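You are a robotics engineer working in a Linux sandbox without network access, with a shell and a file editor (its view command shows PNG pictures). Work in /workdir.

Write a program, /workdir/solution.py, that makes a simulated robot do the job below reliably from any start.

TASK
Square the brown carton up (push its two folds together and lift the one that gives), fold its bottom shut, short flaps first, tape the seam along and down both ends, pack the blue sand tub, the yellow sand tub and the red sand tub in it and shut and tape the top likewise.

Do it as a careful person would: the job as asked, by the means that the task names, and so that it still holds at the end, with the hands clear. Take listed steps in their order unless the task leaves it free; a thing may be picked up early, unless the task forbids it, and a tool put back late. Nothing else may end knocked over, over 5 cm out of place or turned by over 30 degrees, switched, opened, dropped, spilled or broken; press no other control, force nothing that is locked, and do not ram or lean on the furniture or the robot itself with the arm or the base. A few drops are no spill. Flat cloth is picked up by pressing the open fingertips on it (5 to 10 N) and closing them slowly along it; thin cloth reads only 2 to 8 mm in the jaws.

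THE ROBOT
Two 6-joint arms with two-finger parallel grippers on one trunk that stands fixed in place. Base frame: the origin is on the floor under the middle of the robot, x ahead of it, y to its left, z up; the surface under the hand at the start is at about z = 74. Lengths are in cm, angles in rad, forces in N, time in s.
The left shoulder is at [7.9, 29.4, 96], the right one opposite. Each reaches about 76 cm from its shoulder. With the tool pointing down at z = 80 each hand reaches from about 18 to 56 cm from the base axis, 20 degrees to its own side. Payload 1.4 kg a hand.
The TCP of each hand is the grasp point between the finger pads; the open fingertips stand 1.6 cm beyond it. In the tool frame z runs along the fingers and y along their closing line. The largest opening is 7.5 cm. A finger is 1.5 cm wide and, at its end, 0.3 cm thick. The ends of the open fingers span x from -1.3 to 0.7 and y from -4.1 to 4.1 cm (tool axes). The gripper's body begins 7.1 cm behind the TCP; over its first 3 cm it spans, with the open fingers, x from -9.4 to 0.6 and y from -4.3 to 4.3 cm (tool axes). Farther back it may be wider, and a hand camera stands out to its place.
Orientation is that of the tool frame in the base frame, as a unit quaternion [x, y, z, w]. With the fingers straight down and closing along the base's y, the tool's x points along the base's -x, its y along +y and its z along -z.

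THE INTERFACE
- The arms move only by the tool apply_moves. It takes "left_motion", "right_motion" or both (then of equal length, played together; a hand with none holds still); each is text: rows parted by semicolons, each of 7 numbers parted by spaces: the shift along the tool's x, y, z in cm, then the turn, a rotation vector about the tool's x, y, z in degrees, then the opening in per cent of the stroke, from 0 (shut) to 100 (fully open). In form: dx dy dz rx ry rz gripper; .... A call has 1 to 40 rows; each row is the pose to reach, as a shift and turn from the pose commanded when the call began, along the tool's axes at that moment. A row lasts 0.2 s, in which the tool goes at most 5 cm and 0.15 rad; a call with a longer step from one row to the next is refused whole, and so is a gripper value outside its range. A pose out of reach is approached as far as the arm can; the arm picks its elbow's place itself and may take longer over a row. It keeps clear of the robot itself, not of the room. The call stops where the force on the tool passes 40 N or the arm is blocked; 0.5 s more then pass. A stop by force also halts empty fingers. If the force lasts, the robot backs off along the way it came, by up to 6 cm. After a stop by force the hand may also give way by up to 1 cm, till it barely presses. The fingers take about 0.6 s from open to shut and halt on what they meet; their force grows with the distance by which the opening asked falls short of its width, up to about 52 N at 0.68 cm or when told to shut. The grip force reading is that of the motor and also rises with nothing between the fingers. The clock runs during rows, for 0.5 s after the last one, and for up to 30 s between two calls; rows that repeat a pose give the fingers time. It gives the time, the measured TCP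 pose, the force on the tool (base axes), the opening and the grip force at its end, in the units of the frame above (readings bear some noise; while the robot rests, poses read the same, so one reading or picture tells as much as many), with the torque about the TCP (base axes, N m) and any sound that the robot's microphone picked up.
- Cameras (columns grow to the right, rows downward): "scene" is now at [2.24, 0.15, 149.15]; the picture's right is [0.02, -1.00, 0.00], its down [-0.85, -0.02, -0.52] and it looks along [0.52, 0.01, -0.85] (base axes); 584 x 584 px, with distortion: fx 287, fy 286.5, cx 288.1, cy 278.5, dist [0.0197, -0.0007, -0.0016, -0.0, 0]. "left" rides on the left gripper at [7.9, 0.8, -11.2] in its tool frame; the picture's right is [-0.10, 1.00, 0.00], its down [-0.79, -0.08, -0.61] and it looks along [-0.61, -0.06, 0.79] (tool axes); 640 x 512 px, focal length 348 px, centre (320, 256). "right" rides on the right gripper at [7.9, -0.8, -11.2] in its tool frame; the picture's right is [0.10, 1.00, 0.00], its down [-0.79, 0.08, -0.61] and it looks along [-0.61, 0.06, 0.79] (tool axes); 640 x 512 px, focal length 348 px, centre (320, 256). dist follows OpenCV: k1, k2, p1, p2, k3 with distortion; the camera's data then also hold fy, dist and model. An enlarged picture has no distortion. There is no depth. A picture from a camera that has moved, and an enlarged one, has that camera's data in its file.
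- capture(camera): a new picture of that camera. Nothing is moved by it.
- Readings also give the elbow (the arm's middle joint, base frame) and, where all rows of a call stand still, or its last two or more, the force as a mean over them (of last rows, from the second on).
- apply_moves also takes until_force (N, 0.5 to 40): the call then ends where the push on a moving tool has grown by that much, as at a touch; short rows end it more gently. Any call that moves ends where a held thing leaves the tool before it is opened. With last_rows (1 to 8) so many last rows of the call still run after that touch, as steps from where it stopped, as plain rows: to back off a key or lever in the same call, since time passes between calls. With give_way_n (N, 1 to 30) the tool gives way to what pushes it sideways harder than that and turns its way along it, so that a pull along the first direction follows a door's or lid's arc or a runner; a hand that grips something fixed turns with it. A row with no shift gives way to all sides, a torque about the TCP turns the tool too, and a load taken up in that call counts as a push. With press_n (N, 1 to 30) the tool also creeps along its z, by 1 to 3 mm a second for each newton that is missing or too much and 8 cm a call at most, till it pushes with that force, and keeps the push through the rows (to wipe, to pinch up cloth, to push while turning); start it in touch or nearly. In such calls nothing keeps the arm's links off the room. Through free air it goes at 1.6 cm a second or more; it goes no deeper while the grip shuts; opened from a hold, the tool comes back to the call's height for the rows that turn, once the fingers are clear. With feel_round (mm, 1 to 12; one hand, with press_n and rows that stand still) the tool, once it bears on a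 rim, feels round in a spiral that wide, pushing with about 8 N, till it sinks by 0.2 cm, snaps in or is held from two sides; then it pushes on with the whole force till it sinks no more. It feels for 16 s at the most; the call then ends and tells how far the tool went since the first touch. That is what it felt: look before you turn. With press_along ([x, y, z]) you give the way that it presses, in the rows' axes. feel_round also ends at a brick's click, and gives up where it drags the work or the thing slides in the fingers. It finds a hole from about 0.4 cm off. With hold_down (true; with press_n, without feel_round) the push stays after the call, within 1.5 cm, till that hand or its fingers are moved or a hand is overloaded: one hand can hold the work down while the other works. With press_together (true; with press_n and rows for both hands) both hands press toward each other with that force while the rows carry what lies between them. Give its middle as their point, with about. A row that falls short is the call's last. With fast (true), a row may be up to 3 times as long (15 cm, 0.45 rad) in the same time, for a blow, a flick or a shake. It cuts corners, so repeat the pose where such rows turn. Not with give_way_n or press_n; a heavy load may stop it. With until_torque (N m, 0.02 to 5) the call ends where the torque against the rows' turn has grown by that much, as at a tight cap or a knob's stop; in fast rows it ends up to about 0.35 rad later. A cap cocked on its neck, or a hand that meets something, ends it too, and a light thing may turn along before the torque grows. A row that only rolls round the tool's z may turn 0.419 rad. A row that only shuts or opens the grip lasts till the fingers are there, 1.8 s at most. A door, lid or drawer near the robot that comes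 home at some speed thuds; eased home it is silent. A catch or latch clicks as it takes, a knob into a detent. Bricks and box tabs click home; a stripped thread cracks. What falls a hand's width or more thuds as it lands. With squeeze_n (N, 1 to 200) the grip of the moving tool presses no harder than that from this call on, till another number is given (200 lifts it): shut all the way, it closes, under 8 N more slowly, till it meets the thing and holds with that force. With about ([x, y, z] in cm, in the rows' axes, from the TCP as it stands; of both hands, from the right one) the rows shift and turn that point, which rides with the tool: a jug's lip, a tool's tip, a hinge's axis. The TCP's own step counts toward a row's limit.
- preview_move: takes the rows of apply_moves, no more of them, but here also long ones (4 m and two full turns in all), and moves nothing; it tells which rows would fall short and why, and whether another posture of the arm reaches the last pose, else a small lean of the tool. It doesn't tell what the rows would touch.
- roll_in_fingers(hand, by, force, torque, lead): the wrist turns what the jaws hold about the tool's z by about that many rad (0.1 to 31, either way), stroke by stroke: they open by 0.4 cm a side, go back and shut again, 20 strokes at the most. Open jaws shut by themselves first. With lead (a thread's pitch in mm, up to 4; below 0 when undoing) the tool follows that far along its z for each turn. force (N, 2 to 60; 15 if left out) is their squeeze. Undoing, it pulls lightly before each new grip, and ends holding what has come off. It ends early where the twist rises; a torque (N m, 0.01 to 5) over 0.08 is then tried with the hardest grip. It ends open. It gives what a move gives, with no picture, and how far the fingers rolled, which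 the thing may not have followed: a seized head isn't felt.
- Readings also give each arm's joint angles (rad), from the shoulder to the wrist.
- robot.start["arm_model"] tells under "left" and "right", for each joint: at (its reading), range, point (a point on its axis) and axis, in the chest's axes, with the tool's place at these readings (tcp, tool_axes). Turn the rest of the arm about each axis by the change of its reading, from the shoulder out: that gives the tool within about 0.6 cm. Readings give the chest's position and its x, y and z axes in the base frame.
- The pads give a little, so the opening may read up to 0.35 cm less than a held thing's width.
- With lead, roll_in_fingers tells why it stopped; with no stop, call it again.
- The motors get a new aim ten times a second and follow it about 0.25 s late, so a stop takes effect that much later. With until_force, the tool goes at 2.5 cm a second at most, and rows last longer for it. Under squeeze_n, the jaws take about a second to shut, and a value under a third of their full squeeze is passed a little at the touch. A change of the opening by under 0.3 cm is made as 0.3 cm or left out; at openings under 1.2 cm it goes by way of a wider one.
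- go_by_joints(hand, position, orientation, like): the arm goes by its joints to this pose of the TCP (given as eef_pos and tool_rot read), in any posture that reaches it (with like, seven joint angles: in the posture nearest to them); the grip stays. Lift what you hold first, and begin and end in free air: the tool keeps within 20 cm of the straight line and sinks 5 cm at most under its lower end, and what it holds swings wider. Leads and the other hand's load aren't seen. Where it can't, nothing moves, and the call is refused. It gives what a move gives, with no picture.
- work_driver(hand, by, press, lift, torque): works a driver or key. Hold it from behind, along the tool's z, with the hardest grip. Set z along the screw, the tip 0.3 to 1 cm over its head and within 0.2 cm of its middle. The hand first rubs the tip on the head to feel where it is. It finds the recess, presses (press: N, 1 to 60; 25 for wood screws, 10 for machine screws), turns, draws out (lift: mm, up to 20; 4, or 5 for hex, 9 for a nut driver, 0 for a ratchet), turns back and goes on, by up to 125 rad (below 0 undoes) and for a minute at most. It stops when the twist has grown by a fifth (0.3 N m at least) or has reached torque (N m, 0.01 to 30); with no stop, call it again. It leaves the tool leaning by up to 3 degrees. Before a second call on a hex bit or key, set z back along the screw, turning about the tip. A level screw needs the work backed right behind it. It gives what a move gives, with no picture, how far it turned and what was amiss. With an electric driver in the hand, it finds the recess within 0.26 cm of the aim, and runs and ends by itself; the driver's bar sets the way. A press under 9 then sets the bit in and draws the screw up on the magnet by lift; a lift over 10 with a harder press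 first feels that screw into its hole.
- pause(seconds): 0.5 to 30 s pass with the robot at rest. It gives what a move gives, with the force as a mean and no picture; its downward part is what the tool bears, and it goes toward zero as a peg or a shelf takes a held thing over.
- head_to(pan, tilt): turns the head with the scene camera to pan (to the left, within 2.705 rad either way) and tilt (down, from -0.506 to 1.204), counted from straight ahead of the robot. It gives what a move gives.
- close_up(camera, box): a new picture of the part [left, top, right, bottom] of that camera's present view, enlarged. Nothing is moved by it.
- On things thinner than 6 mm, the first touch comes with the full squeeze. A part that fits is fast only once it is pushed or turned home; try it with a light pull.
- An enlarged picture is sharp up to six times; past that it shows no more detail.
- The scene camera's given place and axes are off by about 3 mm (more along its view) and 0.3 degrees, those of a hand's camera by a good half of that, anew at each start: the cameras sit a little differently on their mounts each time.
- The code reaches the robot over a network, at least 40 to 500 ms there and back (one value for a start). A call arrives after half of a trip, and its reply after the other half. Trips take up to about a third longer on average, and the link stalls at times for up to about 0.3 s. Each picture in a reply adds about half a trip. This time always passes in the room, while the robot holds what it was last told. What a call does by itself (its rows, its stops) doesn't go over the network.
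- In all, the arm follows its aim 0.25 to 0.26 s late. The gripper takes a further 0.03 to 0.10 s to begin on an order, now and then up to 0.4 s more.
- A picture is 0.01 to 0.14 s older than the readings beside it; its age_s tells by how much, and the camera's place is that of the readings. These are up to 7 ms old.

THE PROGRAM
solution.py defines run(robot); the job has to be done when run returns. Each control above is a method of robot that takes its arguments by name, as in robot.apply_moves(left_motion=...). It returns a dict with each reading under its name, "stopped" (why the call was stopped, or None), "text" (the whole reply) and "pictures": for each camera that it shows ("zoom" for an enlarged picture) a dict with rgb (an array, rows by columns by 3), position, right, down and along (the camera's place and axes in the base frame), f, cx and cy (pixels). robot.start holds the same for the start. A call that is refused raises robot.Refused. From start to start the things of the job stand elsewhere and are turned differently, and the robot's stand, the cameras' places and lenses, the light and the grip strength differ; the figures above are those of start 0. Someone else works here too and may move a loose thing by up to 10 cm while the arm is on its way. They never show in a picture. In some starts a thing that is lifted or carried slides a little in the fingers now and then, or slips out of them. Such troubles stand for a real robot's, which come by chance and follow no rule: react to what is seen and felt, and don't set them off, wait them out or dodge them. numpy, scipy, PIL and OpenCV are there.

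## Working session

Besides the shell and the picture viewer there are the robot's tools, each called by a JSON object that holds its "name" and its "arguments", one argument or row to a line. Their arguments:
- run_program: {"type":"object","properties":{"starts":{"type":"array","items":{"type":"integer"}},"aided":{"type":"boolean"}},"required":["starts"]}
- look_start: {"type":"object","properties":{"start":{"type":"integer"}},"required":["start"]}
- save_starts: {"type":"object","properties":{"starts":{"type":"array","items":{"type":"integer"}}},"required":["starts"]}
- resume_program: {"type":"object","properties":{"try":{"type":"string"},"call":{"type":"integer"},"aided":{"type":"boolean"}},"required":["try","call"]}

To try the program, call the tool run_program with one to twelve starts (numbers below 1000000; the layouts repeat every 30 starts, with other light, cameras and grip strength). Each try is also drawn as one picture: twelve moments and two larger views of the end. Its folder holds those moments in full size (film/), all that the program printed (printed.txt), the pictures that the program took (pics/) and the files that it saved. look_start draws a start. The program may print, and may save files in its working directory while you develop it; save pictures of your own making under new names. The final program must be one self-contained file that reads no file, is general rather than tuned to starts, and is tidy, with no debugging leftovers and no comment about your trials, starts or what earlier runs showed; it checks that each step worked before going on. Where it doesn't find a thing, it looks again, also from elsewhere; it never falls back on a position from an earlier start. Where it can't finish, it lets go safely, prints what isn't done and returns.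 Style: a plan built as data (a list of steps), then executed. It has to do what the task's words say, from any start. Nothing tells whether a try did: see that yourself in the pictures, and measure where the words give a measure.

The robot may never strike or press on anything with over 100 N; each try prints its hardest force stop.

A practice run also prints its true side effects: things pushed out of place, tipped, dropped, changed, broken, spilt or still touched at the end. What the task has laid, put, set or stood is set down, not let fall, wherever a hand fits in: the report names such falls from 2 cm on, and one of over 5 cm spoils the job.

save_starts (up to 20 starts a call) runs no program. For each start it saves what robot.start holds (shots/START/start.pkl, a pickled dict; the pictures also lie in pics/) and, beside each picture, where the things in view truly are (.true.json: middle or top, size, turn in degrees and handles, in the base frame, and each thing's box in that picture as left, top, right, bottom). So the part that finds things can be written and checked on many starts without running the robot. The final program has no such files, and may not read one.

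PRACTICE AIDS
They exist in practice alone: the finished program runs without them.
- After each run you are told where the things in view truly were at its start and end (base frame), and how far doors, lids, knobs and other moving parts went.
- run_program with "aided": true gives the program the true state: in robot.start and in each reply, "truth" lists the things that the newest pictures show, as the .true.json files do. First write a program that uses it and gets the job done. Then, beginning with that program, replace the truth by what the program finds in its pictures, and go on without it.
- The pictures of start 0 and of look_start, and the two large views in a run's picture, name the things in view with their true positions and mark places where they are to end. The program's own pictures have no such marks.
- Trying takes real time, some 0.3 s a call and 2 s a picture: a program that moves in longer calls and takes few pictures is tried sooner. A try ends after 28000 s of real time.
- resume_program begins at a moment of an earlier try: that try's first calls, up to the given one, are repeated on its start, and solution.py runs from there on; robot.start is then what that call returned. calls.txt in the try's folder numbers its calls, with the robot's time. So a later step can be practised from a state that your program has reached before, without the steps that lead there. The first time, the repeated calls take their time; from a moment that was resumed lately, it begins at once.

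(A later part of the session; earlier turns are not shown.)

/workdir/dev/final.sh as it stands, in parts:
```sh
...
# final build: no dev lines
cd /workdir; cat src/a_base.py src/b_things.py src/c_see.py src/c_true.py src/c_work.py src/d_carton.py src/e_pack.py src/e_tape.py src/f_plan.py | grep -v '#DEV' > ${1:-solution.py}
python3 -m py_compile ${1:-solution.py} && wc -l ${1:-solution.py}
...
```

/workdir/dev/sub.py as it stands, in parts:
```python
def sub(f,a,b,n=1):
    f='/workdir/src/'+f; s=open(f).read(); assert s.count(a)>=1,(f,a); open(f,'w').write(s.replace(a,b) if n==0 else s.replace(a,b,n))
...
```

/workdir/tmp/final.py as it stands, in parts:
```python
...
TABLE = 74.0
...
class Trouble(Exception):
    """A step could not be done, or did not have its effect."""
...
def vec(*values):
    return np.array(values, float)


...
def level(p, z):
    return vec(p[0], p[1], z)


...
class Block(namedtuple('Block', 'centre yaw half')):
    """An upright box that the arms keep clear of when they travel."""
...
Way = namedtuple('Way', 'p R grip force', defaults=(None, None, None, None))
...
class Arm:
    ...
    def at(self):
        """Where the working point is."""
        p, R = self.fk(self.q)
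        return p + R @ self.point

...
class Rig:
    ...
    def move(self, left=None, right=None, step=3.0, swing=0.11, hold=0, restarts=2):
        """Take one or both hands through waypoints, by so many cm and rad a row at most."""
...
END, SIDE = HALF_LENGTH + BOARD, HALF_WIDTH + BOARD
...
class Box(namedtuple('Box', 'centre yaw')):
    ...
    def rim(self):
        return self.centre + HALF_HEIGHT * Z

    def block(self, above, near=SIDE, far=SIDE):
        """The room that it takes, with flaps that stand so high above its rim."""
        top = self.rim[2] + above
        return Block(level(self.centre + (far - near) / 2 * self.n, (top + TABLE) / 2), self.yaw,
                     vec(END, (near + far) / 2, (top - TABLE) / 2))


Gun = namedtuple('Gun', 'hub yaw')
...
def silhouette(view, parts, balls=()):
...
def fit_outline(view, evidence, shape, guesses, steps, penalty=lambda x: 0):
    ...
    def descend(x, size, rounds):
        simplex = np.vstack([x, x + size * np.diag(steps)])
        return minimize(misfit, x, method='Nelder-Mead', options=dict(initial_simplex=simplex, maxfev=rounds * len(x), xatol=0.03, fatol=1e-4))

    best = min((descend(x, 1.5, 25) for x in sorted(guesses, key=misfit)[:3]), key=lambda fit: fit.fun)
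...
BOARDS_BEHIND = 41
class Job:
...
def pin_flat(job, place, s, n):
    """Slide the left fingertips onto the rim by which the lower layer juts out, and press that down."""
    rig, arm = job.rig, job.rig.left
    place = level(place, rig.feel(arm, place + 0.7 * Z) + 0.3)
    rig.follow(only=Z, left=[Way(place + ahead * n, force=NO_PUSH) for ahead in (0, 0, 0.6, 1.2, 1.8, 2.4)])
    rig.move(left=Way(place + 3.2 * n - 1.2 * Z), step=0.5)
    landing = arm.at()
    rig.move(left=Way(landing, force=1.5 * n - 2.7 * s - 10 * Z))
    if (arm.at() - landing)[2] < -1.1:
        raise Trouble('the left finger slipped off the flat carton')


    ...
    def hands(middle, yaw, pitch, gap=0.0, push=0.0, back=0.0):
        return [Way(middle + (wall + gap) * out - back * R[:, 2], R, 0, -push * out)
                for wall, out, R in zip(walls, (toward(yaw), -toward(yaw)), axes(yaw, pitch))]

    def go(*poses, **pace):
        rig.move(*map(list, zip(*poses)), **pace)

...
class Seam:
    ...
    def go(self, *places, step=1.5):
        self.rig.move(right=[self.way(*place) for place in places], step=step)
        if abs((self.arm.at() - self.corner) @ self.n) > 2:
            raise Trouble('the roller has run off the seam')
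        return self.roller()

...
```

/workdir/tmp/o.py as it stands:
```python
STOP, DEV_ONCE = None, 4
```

```bash
cd /workdir && grep -H "PIN" runs/09*_start*/log.txt | sed 's#runs/##; s#/log.txt:##' | awk '{printf "%s | ", $0; if (NR%2==0) print ""}'; grep -n '.\{141,\}' tmp/final.py | cut -c1-170
```

```text
090_start1   PIN (3.2 -0.6 0.1) (-0.5 -0.3 -0.3) | 090_start11   PIN (2.6 -0.5 -0.3) (-0.3 -0.2 -0.2) | 
090_start11   PIN (3.2 -0.9 0.0) (-0.5 -0.3 -0.3) | 090_start15   PIN (3.2 -0.5 0.1) (-0.3 -0.1 -0.3) | 
090_start17   PIN (3.2 -0.3 -0.9) (-0.1 -0.4 0.6) | 090_start19   PIN (3.4 -0.7 0.1) (-0.3 -0.2 -0.3) | 
090_start20   PIN (3.2 -0.4 -0.0) (-0.3 -0.1 -0.3) | 090_start4   PIN (3.2 -0.6 0.0) (-0.4 -0.2 -0.3) | 
090_start7   PIN (3.2 -0.6 0.1) (-0.3 -0.2 -0.3) | 095_start13   PIN (3.1 -0.5 0.0) (-0.4 -0.3 -0.3) | 
095_start16   PIN (3.2 -0.6 -0.1) (-0.3 -0.1 -0.2) | 095_start18   PIN (3.2 -0.7 -0.0) (-0.3 -0.1 -0.3) | 
095_start19   PIN (3.3 -0.6 0.0) (-0.3 -0.3 -0.3) | 095_start21   PIN (3.2 -0.7 0.0) (-0.4 -0.3 -0.2) | 
095_start24   PIN (3.3 -0.6 -0.0) (-0.4 -0.2 -0.3) | 095_start26   PIN (3.1 -0.5 -0.0) (-0.2 -0.2 -0.3) | 
095_start3   PIN (3.2 -0.9 0.1) (-0.4 -0.2 -0.3) | 096_start28   PIN (3.1 -0.5 0.1) (-0.5 -0.3 -0.3) | 
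096_start29   PIN (2.9 -0.2 0.0) (-0.3 -0.2 -0.3) | 096_start30   PIN (3.3 -0.5 -0.0) (-0.3 -0.2 -0.2) | 
096_start32   PIN (3.2 -0.6 -0.1) (-0.5 -0.3 -0.3) | 096_start35   PIN (3.4 -0.6 -0.0) (-0.3 -0.3 -0.3) | 
096_start37   PIN (3.4 -0.7 0.0) (-0.4 -0.3 -0.2) | 096_start38   PIN (3.3 -0.6 0.0) (-0.4 -0.3 -0.3) | 
096_start41   PIN (3.1 -0.8 0.1) (-0.2 -0.1 -0.3) | 096_start44   PIN (3.1 -0.6 0.1) (-0.3 -0.2 -0.3) | 
096_start47   PIN (3.9 -0.9 1.1) (-0.4 0.1 -0.6) | 096_start47   PIN (3.3 -0.4 0.0) (-0.2 -0.3 -0.5) | 
096_start49   PIN (3.4 -0.6 0.0) (-0.4 -0.3 -0.3) | 096_start53   PIN (3.0 -0.6 0.1) (-0.3 -0.2 -0.2) | 
655:        return minimize(misfit, x, method='Nelder-Mead', options=dict(initial_simplex=simplex, maxfev=rounds * len(x), xatol=0.03, fatol=1e-4))
845:        found = [(k, which, find_landmark(view, light, arm, q, which, reach)) for k, (view, light, q) in enumerate(shots) for which in marks]
998:    return silhouette(view, [[(x, y, TABLE) for x in (job.edge + 0.5, job.edge + BOARDS_BEHIND) for y in np.linspace(job.right_end + 10, 40, 20)]]) > 0
1474:        go(*[hands(*(a + (b - a) * k / count for a, b in zip(pose, onward)), 0, squeeze) for k in range(1, count + 1)], step=1.2, swing=0.08)
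```

```bash
cd /workdir && cat > tmp/e.py <<'E'
from sub import *
sub('d_carton.py', """    landing = arm.at()
    rig.move(left=Way(landing, force""", """    landing = arm.at()
    if (landing - place)[2] > 0.7:
        raise Trouble('the left finger has missed the rim of the lower layer')
    rig.move(left=Way(landing, force""")
sub('b_things.py', '''
    def block(self, above, near=SIDE, far=SIDE):
        """The room that it takes, with flaps that stand so high above its rim."""
        top = self.rim[2] + above
        return Block(level(self.centre + (far - near) / 2 * self.n, (top + TABLE) / 2), self.yaw,
                     vec(END, (near + far) / 2, (top - TABLE) / 2))
''', '')
sub('c_see.py', """        simplex = np.vstack([x, x + size * np.diag(steps)])
        return minimize(misfit, x, method='Nelder-Mead', options=dict(initial_simplex=simplex, maxfev=rounds * len(x), xatol=0.03, fatol=1e-4))
""", """        options = dict(initial_simplex=np.vstack([x, x + size * np.diag(steps)]), maxfev=rounds * len(x), xatol=0.03, fatol=1e-4)
        return minimize(misfit, x, method='Nelder-Mead', options=options)
""")
sub('c_true.py', """which, reach)) for k, (view, light, q) in enumerate(shots) for which in marks]""", """which, reach))
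                 for k, (view, light, q) in enumerate(shots) for which in marks]""")
sub('c_work.py', """    return silhouette(view, [[(x, y, TABLE) for x in (job.edge + 0.5, job.edge + BOARDS_BEHIND) for y in np.linspace(job.right_end + 10, 40, 20)]]) > 0
""", """    outline = product((job.edge + 0.5, job.edge + BOARDS_BEHIND), np.linspace(job.right_end + 10, 40, 20), [TABLE])
    return silhouette(view, [list(outline)]) > 0
""")
sub('d_carton.py', """        go(*[hands(*(a + (b - a) * k / count for a, b in zip(pose, onward)), 0, squeeze) for k in range(1, count + 1)], step=1.2, swing=0.08)
""", """        stages = [[a + (b - a) * k / count for a, b in zip(pose, onward)] for k in range(1, count + 1)]
        go(*[hands(*stage, 0, squeeze) for stage in stages], step=1.2, swing=0.08)
""")
E
PYTHONPATH=dev ./py tmp/e.py && dev/final.sh tmp/final.py && dev/mk.sh tmp/o.py
```

```text
2104 tmp/final.py
unused top: []
unused methods: []
unused attrs: ['__doc__', 'yellow']
undefined: []
longest 137 over 140: 0
The carton is packed and taped.
DRY OK arms gap 1.7 time 898 cpu 23.0
```

{"name": "run_program", "arguments": {
  "starts": [31,33,34,36,39,40,42,43,45,46,48,50],
  "aided": true
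}}

```text
start 31: the program ran to its end; ended at 1303 s after 610 calls; force stops 0; side effects: none; picture: runs/097_start31/film.png
truly, at the start (base frame, cm): brown carton middle [46.4, -19.4, 74.2], turned -78.0 degrees; blue sand tub middle [48.6, 13.9, 76.5], turned -108.0 degrees; brown carton inside top [42.1, -20.3, 81.8], turned -78.0 degrees; yellow sand tub middle [51.6, 4.6, 76.5], turned -70.0 degrees; red sand tub middle [57.7, 12.4, 76.5], turned -101.0 degrees; brown carton left bottom flap middle [37.4, -17.7, 74.8], turned to 0.0 degrees (shut 90.0, open 0.0); brown carton front bottom flap middle [37.8, -21.3, 74.2], turned to 0.0 degrees (shut 90.0, open 0.0); order tray middle [52.7, 9.3, 74.6], turned -89.0 degrees; brown carton left wall middle [45.7, -15.9, 74.8], turned to 2.0 degrees (shut 90.0, open 0.0); brown carton back bottom flap middle [41.0, -35.9, 75.1], turned to 0.0 degrees (shut 90.0, open 0.0); folded yellow t-shirt middle [51.8, 35.8, 77.1], turned -89.0 degrees; brown carton left top flap middle [54.0, -14.1, 74.8], turned to 0.0 degrees (shut 90.0, open 0.0); folded yellow t-shirt middle [52.9, 35.1, 75.0], turned -91.0 degrees; brown carton back wall middle [49.7, -34.0, 75.1], turned to 178.0 degrees (shut 90.0, open 0.0); brown carton front top flap middle [55.1, -17.5, 74.2], turned to 0.0 degrees (shut 90.0, open 0.0); brown carton back top flap middle [58.3, -32.1, 75.1], turned to 0.0 degrees (shut 90.0, open 0.0)
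truly, at the end (base frame, cm): red sand tub middle [51.6, -26.5, 76.8], turned -123.0 degrees; brown carton back wall middle [42.0, -26.4, 79.2], turned to 91.1 degrees (shut 90.0, open 0.0); folded yellow t-shirt middle [51.8, 35.8, 77.1], turned -89.0 degrees; brown carton back top flap middle [44.8, -23.8, 84.3], turned to 90.2 degrees (shut 90.0, open 0.0); folded yellow t-shirt middle [52.9, 35.1, 75.0], turned -91.0 degrees; brown carton right top flap middle [52.5, -26.7, 83.9], turned to 89.9 degrees (shut 90.0, open 0.0); brown carton back bottom flap middle [44.8, -23.8, 74.2], turned to 90.0 degrees (shut 90.0, open 0.0); brown carton left top flap middle [42.8, -15.6, 83.9], turned to 89.9 degrees (shut 90.0, open 0.0); brown carton right wall middle [55.1, -29.5, 79.2], turned to 88.9 degrees (shut 90.0, open 0.0)
truly, parts that move: brown carton left bottom flap turns from 90 (shut) to 0 (open) degrees: 0 at the start, 0 to 146.6 on the way, 89.7 at the end; brown carton front bottom flap turns from 90 (shut) to 0 (open) degrees: 0 at the start, -35.1 to 90.3 on the way, 90 at the end; brown carton left wall turns from 90 (shut) to 0 (open) degrees: 2 at the start, 2 to 135 on the way, 88.9 at the end; brown carton back bottom flap turns from 90 (shut) to 0 (open) degrees: 0 at the start, -18.2 to 90.3 on the way, 90 at the end; brown carton left top flap turns from 90 (shut) to 0 (open) degrees: 0 at the start, 0 to 126.6 on the way, 89.9 at the end; brown carton back wall turns from 90 (shut) to 0 (open) degrees: 178 at the start, 45 to 178 on the way, 91.1 at the end; brown carton front top flap turns from 90 (shut) to 0 (open) degrees: 0 at the start, -23.5 to 90.3 on the way, 90.2 at the end; brown carton back top flap turns from 90 (shut) to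 0 (open) degrees: 0 at the start, -34.2 to 90.3 on the way, 90.2 at the end
The carton is packed and taped.

start 33: the program ran to its end; ended at 1354 s after 630 calls; force stops 0; side effects: none; picture: runs/097_start33/film.png
truly, at the start (base frame, cm): brown carton middle [48.0, -17.2, 74.2], turned -98.0 degrees; blue sand tub middle [47.4, 14.1, 76.5], turned -96.0 degrees; brown carton inside top [43.6, -16.5, 81.8], turned -98.0 degrees; yellow sand tub middle [52.2, 5.6, 76.5], turned -58.0 degrees; red sand tub middle [56.6, 14.4, 76.5], turned -89.0 degrees; brown carton left bottom flap middle [40.1, -12.4, 74.8], turned to 0.0 degrees (shut 90.0, open 0.0); brown carton front bottom flap middle [39.2, -15.9, 74.2], turned to 0.0 degrees (shut 90.0, open 0.0); brown carton left wall middle [48.5, -13.7, 74.8], turned to 2.0 degrees (shut 90.0, open 0.0); brown carton back bottom flap middle [37.0, -30.7, 75.1], turned to 0.0 degrees (shut 90.0, open 0.0); folded yellow t-shirt middle [51.8, 35.8, 77.1], turned -89.0 degrees; brown carton back wall middle [45.8, -32.0, 75.1], turned to 178.0 degrees (shut 90.0, open 0.0); folded yellow t-shirt middle [52.9, 35.1, 75.0], turned -91.0 degrees; brown carton left top flap middle [56.9, -14.9, 74.8], turned to 0.0 degrees (shut 90.0, open 0.0); brown carton front top flap middle [56.8, -18.5, 74.2], turned to 0.0 degrees (shut 90.0, open 0.0); brown carton back top flap middle [54.6, -33.3, 75.1], turned to 0.0 degrees (shut 90.0, open 0.0); order tray middle [52.3, 10.4, 74.6], turned -77.0 degrees
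truly, at the end (base frame, cm): red sand tub middle [51.0, -26.7, 76.8], turned -115.0 degrees; brown carton back wall middle [41.4, -26.5, 79.2], turned to 91.1 degrees (shut 90.0, open 0.0); folded yellow t-shirt middle [51.8, 35.8, 77.1], turned -89.0 degrees; brown carton back top flap middle [44.3, -24.0, 84.3], turned to 90.2 degrees (shut 90.0, open 0.0); folded yellow t-shirt middle [52.9, 35.1, 75.0], turned -91.0 degrees; brown carton right top flap middle [51.9, -26.9, 83.9], turned to 89.9 degrees (shut 90.0, open 0.0); brown carton back bottom flap middle [44.3, -24.0, 74.2], turned to 90.0 degrees (shut 90.0, open 0.0); brown carton left top flap middle [42.3, -15.7, 83.9], turned to 89.9 degrees (shut 90.0, open 0.0); brown carton right wall middle [54.5, -29.7, 79.2], turned to 88.9 degrees (shut 90.0, open 0.0)
truly, parts that move: brown carton left bottom flap turns from 90 (shut) to 0 (open) degrees: 0 at the start, 0 to 146.1 on the way, 89.7 at the end; brown carton front bottom flap turns from 90 (shut) to 0 (open) degrees: 0 at the start, -35 to 90.3 on the way, 89.9 at the end; brown carton left wall turns from 90 (shut) to 0 (open) degrees: 2 at the start, 2 to 135 on the way, 88.9 at the end; brown carton back bottom flap turns from 90 (shut) to 0 (open) degrees: 0 at the start, -19.5 to 90.3 on the way, 90 at the end; brown carton back wall turns from 90 (shut) to 0 (open) degrees: 178 at the start, 45 to 178 on the way, 91.1 at the end; brown carton left top flap turns from 90 (shut) to 0 (open) degrees: 0 at the start, 0 to 126.2 on the way, 89.9 at the end; brown carton front top flap turns from 90 (shut) to 0 (open) degrees: 0 at the start, -22.7 to 90.3 on the way, 90.2 at the end; brown carton back top flap turns from 90 (shut) to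 0 (open) degrees: 0 at the start, -34 to 90.3 on the way, 90.2 at the end
Trouble with "pack the yellow tub": a move was stopped: stopped in row 5 (right hand): the held thing left the tool; the commanded pose is now the measured one.
The carton is packed and taped.

start 34: the program ran to its end; ended at 1403 s after 635 calls; force stops 0; side effects: none; picture: runs/097_start34/film.png
truly, at the start (base frame, cm): brown carton middle [47.2, -16.1, 74.2], turned -82.0 degrees; blue sand tub middle [51.9, 14.1, 76.5], turned -112.0 degrees; brown carton inside top [42.8, -16.7, 81.8], turned -82.0 degrees; yellow sand tub middle [54.1, 4.5, 76.5], turned -75.0 degrees; red sand tub middle [60.8, 11.9, 76.5], turned -105.0 degrees; brown carton left bottom flap middle [38.3, -13.8, 74.8], turned to 0.0 degrees (shut 90.0, open 0.0); brown carton front bottom flap middle [38.4, -17.3, 74.2], turned to 0.0 degrees (shut 90.0, open 0.0); order tray middle [55.6, 9.1, 74.6], turned -93.0 degrees; folded yellow t-shirt middle [51.8, 35.8, 77.1], turned -89.0 degrees; folded yellow t-shirt middle [52.9, 35.1, 75.0], turned -91.0 degrees; brown carton left wall middle [46.7, -12.6, 74.8], turned to 2.0 degrees (shut 90.0, open 0.0); brown carton back bottom flap middle [40.4, -32.2, 75.1], turned to 0.0 degrees (shut 90.0, open 0.0); brown carton back wall middle [49.2, -30.9, 75.1], turned to 178.0 degrees (shut 90.0, open 0.0); brown carton left top flap middle [55.2, -11.5, 74.8], turned to 0.0 degrees (shut 90.0, open 0.0); brown carton front top flap middle [56.0, -14.9, 74.2], turned to 0.0 degrees (shut 90.0, open 0.0); brown carton back top flap middle [58.0, -29.7, 75.1], turned to 0.0 degrees (shut 90.0, open 0.0)
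truly, at the end (base frame, cm): red sand tub middle [51.8, -27.2, 76.8], turned 148.0 degrees; brown carton back wall middle [41.9, -26.8, 79.2], turned to 91.1 degrees (shut 90.0, open 0.0); folded yellow t-shirt middle [51.8, 35.8, 77.1], turned -89.0 degrees; brown carton back top flap middle [44.7, -24.3, 84.3], turned to 90.2 degrees (shut 90.0, open 0.0); folded yellow t-shirt middle [52.9, 35.1, 75.0], turned -91.0 degrees; brown carton right top flap middle [52.4, -27.2, 83.9], turned to 89.9 degrees (shut 90.0, open 0.0); brown carton left top flap middle [42.7, -16.1, 83.9], turned to 89.9 degrees (shut 90.0, open 0.0); brown carton right wall middle [54.9, -30.0, 79.2], turned to 88.9 degrees (shut 90.0, open 0.0)
truly, parts that move: brown carton left bottom flap turns from 90 (shut) to 0 (open) degrees: 0 at the start, 0 to 146.6 on the way, 89.7 at the end; brown carton front bottom flap turns from 90 (shut) to 0 (open) degrees: 0 at the start, -35.8 to 90.3 on the way, 89.9 at the end; brown carton left wall turns from 90 (shut) to 0 (open) degrees: 2 at the start, 2 to 135 on the way, 88.9 at the end; brown carton back bottom flap turns from 90 (shut) to 0 (open) degrees: 0 at the start, -19.3 to 90.3 on the way, 90 at the end; brown carton back wall turns from 90 (shut) to 0 (open) degrees: 178 at the start, 45 to 178 on the way, 91.1 at the end; brown carton left top flap turns from 90 (shut) to 0 (open) degrees: 0 at the start, 0 to 123 on the way, 89.9 at the end; brown carton front top flap turns from 90 (shut) to 0 (open) degrees: 0 at the start, -19.3 to 90.3 on the way, 90.2 at the end; brown carton back top flap turns from 90 (shut) to 0 (open) degrees: 0 at the start, -34.6 to 90.3 on the way, 90.2 at the end
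Trouble with "pack the red tub": the tub has been moved.
The carton is packed and taped.

start 36: the program ran to its end; ended at 1569 s after 684 calls; force stops 0; side effects: none; picture: runs/097_start36/film.png
truly, at the start (base frame, cm): brown carton middle [46.3, -19.6, 74.2], turned -61.0 degrees; blue sand tub middle [49.0, 15.4, 76.5], turned -114.0 degrees; brown carton inside top [42.4, -21.8, 81.8], turned -61.0 degrees; yellow sand tub middle [50.9, 5.8, 76.5], turned -77.0 degrees; red sand tub middle [57.8, 12.9, 76.5], turned -107.0 degrees; brown carton left bottom flap middle [37.2, -20.6, 74.8], turned to 0.0 degrees (shut 90.0, open 0.0); brown carton left wall middle [44.6, -16.5, 74.8], turned to 2.0 degrees (shut 90.0, open 0.0); brown carton front bottom flap middle [38.5, -23.9, 74.2], turned to 0.0 degrees (shut 90.0, open 0.0); brown carton left top flap middle [52.1, -12.5, 74.8], turned to 0.0 degrees (shut 90.0, open 0.0); brown carton front top flap middle [54.1, -15.4, 74.2], turned to 0.0 degrees (shut 90.0, open 0.0); folded yellow t-shirt middle [51.8, 35.8, 77.1], turned -89.0 degrees; brown carton back bottom flap middle [45.7, -37.0, 75.1], turned to 0.0 degrees (shut 90.0, open 0.0); folded yellow t-shirt middle [52.9, 35.1, 75.0], turned -91.0 degrees; brown carton back wall middle [53.5, -32.8, 75.1], turned to 178.0 degrees (shut 90.0, open 0.0); brown carton back top flap middle [61.3, -28.5, 75.1], turned to 0.0 degrees (shut 90.0, open 0.0); order tray middle [52.5, 10.4, 74.6], turned -95.0 degrees
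truly, at the end (base frame, cm): red sand tub middle [51.9, -26.9, 76.8], turned -130.0 degrees; brown carton back wall middle [42.1, -26.4, 79.2], turned to 91.1 degrees (shut 90.0, open 0.0); folded yellow t-shirt middle [51.8, 35.8, 77.1], turned -89.0 degrees; brown carton back top flap middle [45.1, -24.0, 84.3], turned to 90.2 degrees (shut 90.0, open 0.0); folded yellow t-shirt middle [52.9, 35.1, 75.0], turned -91.0 degrees; brown carton right top flap middle [52.6, -27.2, 83.9], turned to 89.9 degrees (shut 90.0, open 0.0); brown carton back bottom flap middle [45.1, -24.0, 74.2], turned to 90.0 degrees (shut 90.0, open 0.0); brown carton left top flap middle [43.3, -15.7, 83.9], turned to 89.9 degrees (shut 90.0, open 0.0); brown carton right wall middle [55.1, -30.1, 79.2], turned to 88.9 degrees (shut 90.0, open 0.0); brown carton front top flap middle [50.9, -18.9, 84.3], turned to 90.2 degrees (shut 90.0, open 0.0)
truly, parts that move: brown carton left bottom flap turns from 90 (shut) to 0 (open) degrees: 0 at the start, 0 to 146.4 on the way, 89.7 at the end; brown carton left wall turns from 90 (shut) to 0 (open) degrees: 2 at the start, 2 to 135 on the way, 88.9 at the end; brown carton front bottom flap turns from 90 (shut) to 0 (open) degrees: 0 at the start, -34.9 to 90.3 on the way, 89.9 at the end; brown carton left top flap turns from 90 (shut) to 0 (open) degrees: 0 at the start, 0 to 121.6 on the way, 89.9 at the end; brown carton front top flap turns from 90 (shut) to 0 (open) degrees: 0 at the start, -21.4 to 90.3 on the way, 90.2 at the end; brown carton back bottom flap turns from 90 (shut) to 0 (open) degrees: 0 at the start, -19 to 90.3 on the way, 90 at the end; brown carton back wall turns from 90 (shut) to 0 (open) degrees: 178 at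 the start, 45 to 178 on the way, 91.1 at the end; brown carton back top flap turns from 90 (shut) to 0 (open) degrees: 0 at the start, -33.9 to 90.3 on the way, 90.2 at the end
Trouble with "calibrate the right arm": the carton has been moved.
Trouble with "calibrate the right arm": the carton has been moved.
The carton is packed and taped.

start 39: the program ran to its end; ended at 1458 s after 613 calls; force stops 0; side effects: none; picture: runs/097_start39/film.png
truly, at the start (base frame, cm): brown carton middle [46.4, -23.1, 74.2], turned -98.0 degrees; blue sand tub middle [49.4, 8.3, 76.5], turned -108.0 degrees; brown carton inside top [42.0, -22.4, 81.8], turned -98.0 degrees; yellow sand tub middle [52.3, -1.1, 76.5], turned -70.0 degrees; red sand tub middle [58.4, 6.8, 76.5], turned -101.0 degrees; brown carton left bottom flap middle [38.5, -18.3, 74.8], turned to 0.0 degrees (shut 90.0, open 0.0); brown carton front bottom flap middle [37.6, -21.8, 74.2], turned to 0.0 degrees (shut 90.0, open 0.0); brown carton left wall middle [46.9, -19.6, 74.8], turned to 2.0 degrees (shut 90.0, open 0.0); brown carton back bottom flap middle [35.4, -36.6, 75.1], turned to 0.0 degrees (shut 90.0, open 0.0); brown carton back wall middle [44.2, -37.9, 75.1], turned to 178.0 degrees (shut 90.0, open 0.0); brown carton left top flap middle [55.3, -20.8, 74.8], turned to 0.0 degrees (shut 90.0, open 0.0); brown carton front top flap middle [55.2, -24.4, 74.2], turned to 0.0 degrees (shut 90.0, open 0.0); folded yellow t-shirt middle [51.8, 30.8, 77.1], turned -89.0 degrees; brown carton back top flap middle [53.0, -39.2, 75.1], turned to 0.0 degrees (shut 90.0, open 0.0); folded yellow t-shirt middle [52.9, 30.1, 75.0], turned -91.0 degrees; order tray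 middle [53.5, 3.7, 74.6], turned -89.0 degrees
truly, at the end (base frame, cm): brown carton middle [53.6, -16.9, 79.2], turned -50.0 degrees; red sand tub middle [51.3, -27.5, 76.8], turned -135.0 degrees; brown carton back wall middle [42.1, -27.0, 79.2], turned to 91.3 degrees (shut 90.0, open 0.0); folded yellow t-shirt middle [51.8, 30.8, 77.1], turned -89.0 degrees; brown carton back top flap middle [45.0, -24.6, 84.3], turned to 90.2 degrees (shut 90.0, open 0.0); folded yellow t-shirt middle [52.9, 30.1, 75.0], turned -91.0 degrees; brown carton right top flap middle [52.5, -27.6, 83.9], turned to 89.9 degrees (shut 90.0, open 0.0); brown carton back bottom flap middle [45.0, -24.6, 74.2], turned to 90.0 degrees (shut 90.0, open 0.0); brown carton left top flap middle [43.1, -16.3, 83.9], turned to 89.9 degrees (shut 90.0, open 0.0); brown carton right wall middle [55.0, -30.5, 79.2], turned to 88.7 degrees (shut 90.0, open 0.0)
truly, parts that move: brown carton left bottom flap turns from 90 (shut) to 0 (open) degrees: 0 at the start, 0 to 145.8 on the way, 89.7 at the end; brown carton front bottom flap turns from 90 (shut) to 0 (open) degrees: 0 at the start, -35 to 90.3 on the way, 90 at the end; brown carton left wall turns from 90 (shut) to 0 (open) degrees: 2 at the start, 2 to 135 on the way, 88.7 at the end; brown carton back bottom flap turns from 90 (shut) to 0 (open) degrees: 0 at the start, -20.2 to 90.3 on the way, 90 at the end; brown carton back wall turns from 90 (shut) to 0 (open) degrees: 178 at the start, 45 to 178 on the way, 91.3 at the end; brown carton left top flap turns from 90 (shut) to 0 (open) degrees: 0 at the start, 0 to 127.9 on the way, 89.9 at the end; brown carton front top flap turns from 90 (shut) to 0 (open) degrees: 0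 at the start, -21.8 to 90.3 on the way, 90.2 at the end; brown carton back top flap turns from 90 (shut) to 0 (open) degrees: 0 at the start, -34.3 to 90.3 on the way, 90.2 at the end
The carton is packed and taped.

start 40: the program ran to its end; ended at 1416 s after 612 calls; force stops 0; side effects: none; picture: runs/097_start40/film.png
truly, at the start (base frame, cm): brown carton middle [41.4, -14.9, 74.2], turned -96.0 degrees; blue sand tub middle [43.2, 20.3, 76.5], turned -99.0 degrees; brown carton inside top [37.0, -14.4, 81.8], turned -96.0 degrees; yellow sand tub middle [47.5, 11.5, 76.5], turned -62.0 degrees; red sand tub middle [52.3, 20.1, 76.5], turned -93.0 degrees; brown carton left bottom flap middle [33.4, -10.5, 74.8], turned to 0.0 degrees (shut 90.0, open 0.0); brown carton front bottom flap middle [32.6, -13.9, 74.2], turned to 0.0 degrees (shut 90.0, open 0.0); brown carton left wall middle [41.8, -11.4, 74.8], turned to 2.0 degrees (shut 90.0, open 0.0); order tray middle [47.9, 16.3, 74.6], turned -81.0 degrees; brown carton back bottom flap middle [31.1, -28.9, 75.1], turned to 0.0 degrees (shut 90.0, open 0.0); brown carton left top flap middle [50.2, -12.2, 74.8], turned to 0.0 degrees (shut 90.0, open 0.0); brown carton back wall middle [39.9, -29.8, 75.1], turned to 178.0 degrees (shut 90.0, open 0.0); brown carton front top flap middle [50.3, -15.8, 74.2], turned to 0.0 degrees (shut 90.0, open 0.0); folded yellow t-shirt middle [46.8, 40.8, 77.1], turned -89.0 degrees; brown carton back top flap middle [48.7, -30.7, 75.1], turned to 0.0 degrees (shut 90.0, open 0.0); folded yellow t-shirt middle [47.9, 40.1, 75.0], turned -91.0 degrees
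truly, at the end (base frame, cm): red sand tub middle [51.6, -27.4, 76.8], turned -173.0 degrees; folded yellow t-shirt middle [46.8, 40.8, 77.1], turned -89.0 degrees; folded yellow t-shirt middle [47.9, 40.1, 75.0], turned -91.0 degrees; brown carton back wall middle [42.0, -27.1, 79.2], turned to 91.1 degrees (shut 90.0, open 0.0); brown carton back top flap middle [45.0, -24.6, 84.3], turned to 90.0 degrees (shut 90.0, open 0.0); red tape gun middle [51.2, -50.6, 76.9], turned -11.0 degrees; tea towel middle [47.6, -68.9, 75.9], its own corners [[36.5, -69.5, 74.1], [45.6, -73.7, 74.1], [60.7, -71.1, 74.1], [46.4, -71.7, 79.7]], 20% lying open; brown carton right top flap middle [52.5, -27.7, 83.9], turned to 89.9 degrees (shut 90.0, open 0.0); brown carton back bottom flap middle [45.0, -24.6, 74.2], turned to 90.0 degrees (shut 90.0, open 0.0); brown carton left top flap middle [43.1, -16.3, 83.9], turned to 89.9 degrees (shut 90.0, open 0.0); order tray middle [47.9, 16.3, 74.6], turned -81.0 degrees; brown carton right wall middle [55.1, -30.5, 79.2], turned to 88.9 degrees (shut 90.0, open 0.0)
truly, parts that move: brown carton left bottom flap turns from 90 (shut) to 0 (open) degrees: 0 at the start, 0 to 145.9 on the way, 89.7 at the end; brown carton front bottom flap turns from 90 (shut) to 0 (open) degrees: 0 at the start, -34.4 to 90.3 on the way, 89.9 at the end; brown carton left wall turns from 90 (shut) to 0 (open) degrees: 2 at the start, 2 to 135 on the way, 88.9 at the end; brown carton back bottom flap turns from 90 (shut) to 0 (open) degrees: 0 at the start, -21.3 to 90.3 on the way, 90 at the end; brown carton left top flap turns from 90 (shut) to 0 (open) degrees: 0 at the start, 0 to 126.6 on the way, 89.9 at the end; brown carton back wall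 turns from 90 (shut) to 0 (open) degrees: 178 at the start, 45 to 178 on the way, 91.1 at the end; brown carton front top flap turns from 90 (shut) to 0 (open) degrees: 0 at the start, -22.5 to 90.3 on the way, 90.2 at the end; brown carton back top flap turns from 90 (shut) to 0 (open) degrees: 0 at the start, -33.8 to 90.1 on the way, 90 at the end
The carton is packed and taped.

start 42: the program ran to its end; ended at 1270 s after 612 calls; force stops 0; side effects: none; picture: runs/097_start42/film.png
truly, at the start (base frame, cm): brown carton middle [44.4, -15.5, 74.2], turned -103.0 degrees; blue sand tub middle [43.3, 20.0, 76.5], turned -103.0 degrees; brown carton inside top [40.1, -14.4, 81.8], turned -103.0 degrees; yellow sand tub middle [47.0, 10.9, 76.5], turned -66.0 degrees; red sand tub middle [52.4, 19.2, 76.5], turned -97.0 degrees; brown carton left bottom flap middle [36.9, -10.1, 74.8], turned to 0.0 degrees (shut 90.0, open 0.0); brown carton front bottom flap middle [35.8, -13.4, 74.2], turned to 0.0 degrees (shut 90.0, open 0.0); brown carton left wall middle [45.2, -12.0, 74.8], turned to 2.0 degrees (shut 90.0, open 0.0); brown carton back bottom flap middle [32.4, -28.0, 75.1], turned to 0.0 degrees (shut 90.0, open 0.0); brown carton back wall middle [41.0, -30.1, 75.1], turned to 178.0 degrees (shut 90.0, open 0.0); brown carton left top flap middle [53.5, -14.0, 74.8], turned to 0.0 degrees (shut 90.0, open 0.0); folded yellow t-shirt middle [46.8, 40.8, 77.1], turned -89.0 degrees; folded yellow t-shirt middle [47.9, 40.1, 75.0], turned -91.0 degrees; brown carton back top flap middle [49.7, -32.1, 75.1], turned to 0.0 degrees (shut 90.0, open 0.0); order tray middle [47.7, 15.7, 74.6], turned -85.0 degrees
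truly, at the end (base frame, cm): brown carton middle [52.8, -12.3, 79.2], turned -49.0 degrees; red sand tub middle [50.8, -22.8, 76.8], turned -177.0 degrees; folded yellow t-shirt middle [46.8, 40.8, 77.1], turned -89.0 degrees; folded yellow t-shirt middle [47.9, 40.1, 75.0], turned -91.0 degrees; brown carton back wall middle [41.4, -22.5, 79.2], turned to 91.1 degrees (shut 90.0, open 0.0); tea towel middle [47.7, -68.9, 76.1], its own corners [[36.5, -69.5, 74.1], [45.6, -73.7, 74.1], [60.5, -71.2, 74.1], [46.2, -71.6, 79.9]], 20% lying open; brown carton back top flap middle [44.2, -20.0, 84.3], turned to 90.1 degrees (shut 90.0, open 0.0); order tray middle [47.7, 15.7, 74.6], turned -85.0 degrees; brown carton right top flap middle [51.8, -23.0, 83.9], turned to 89.9 degrees (shut 90.0, open 0.0)
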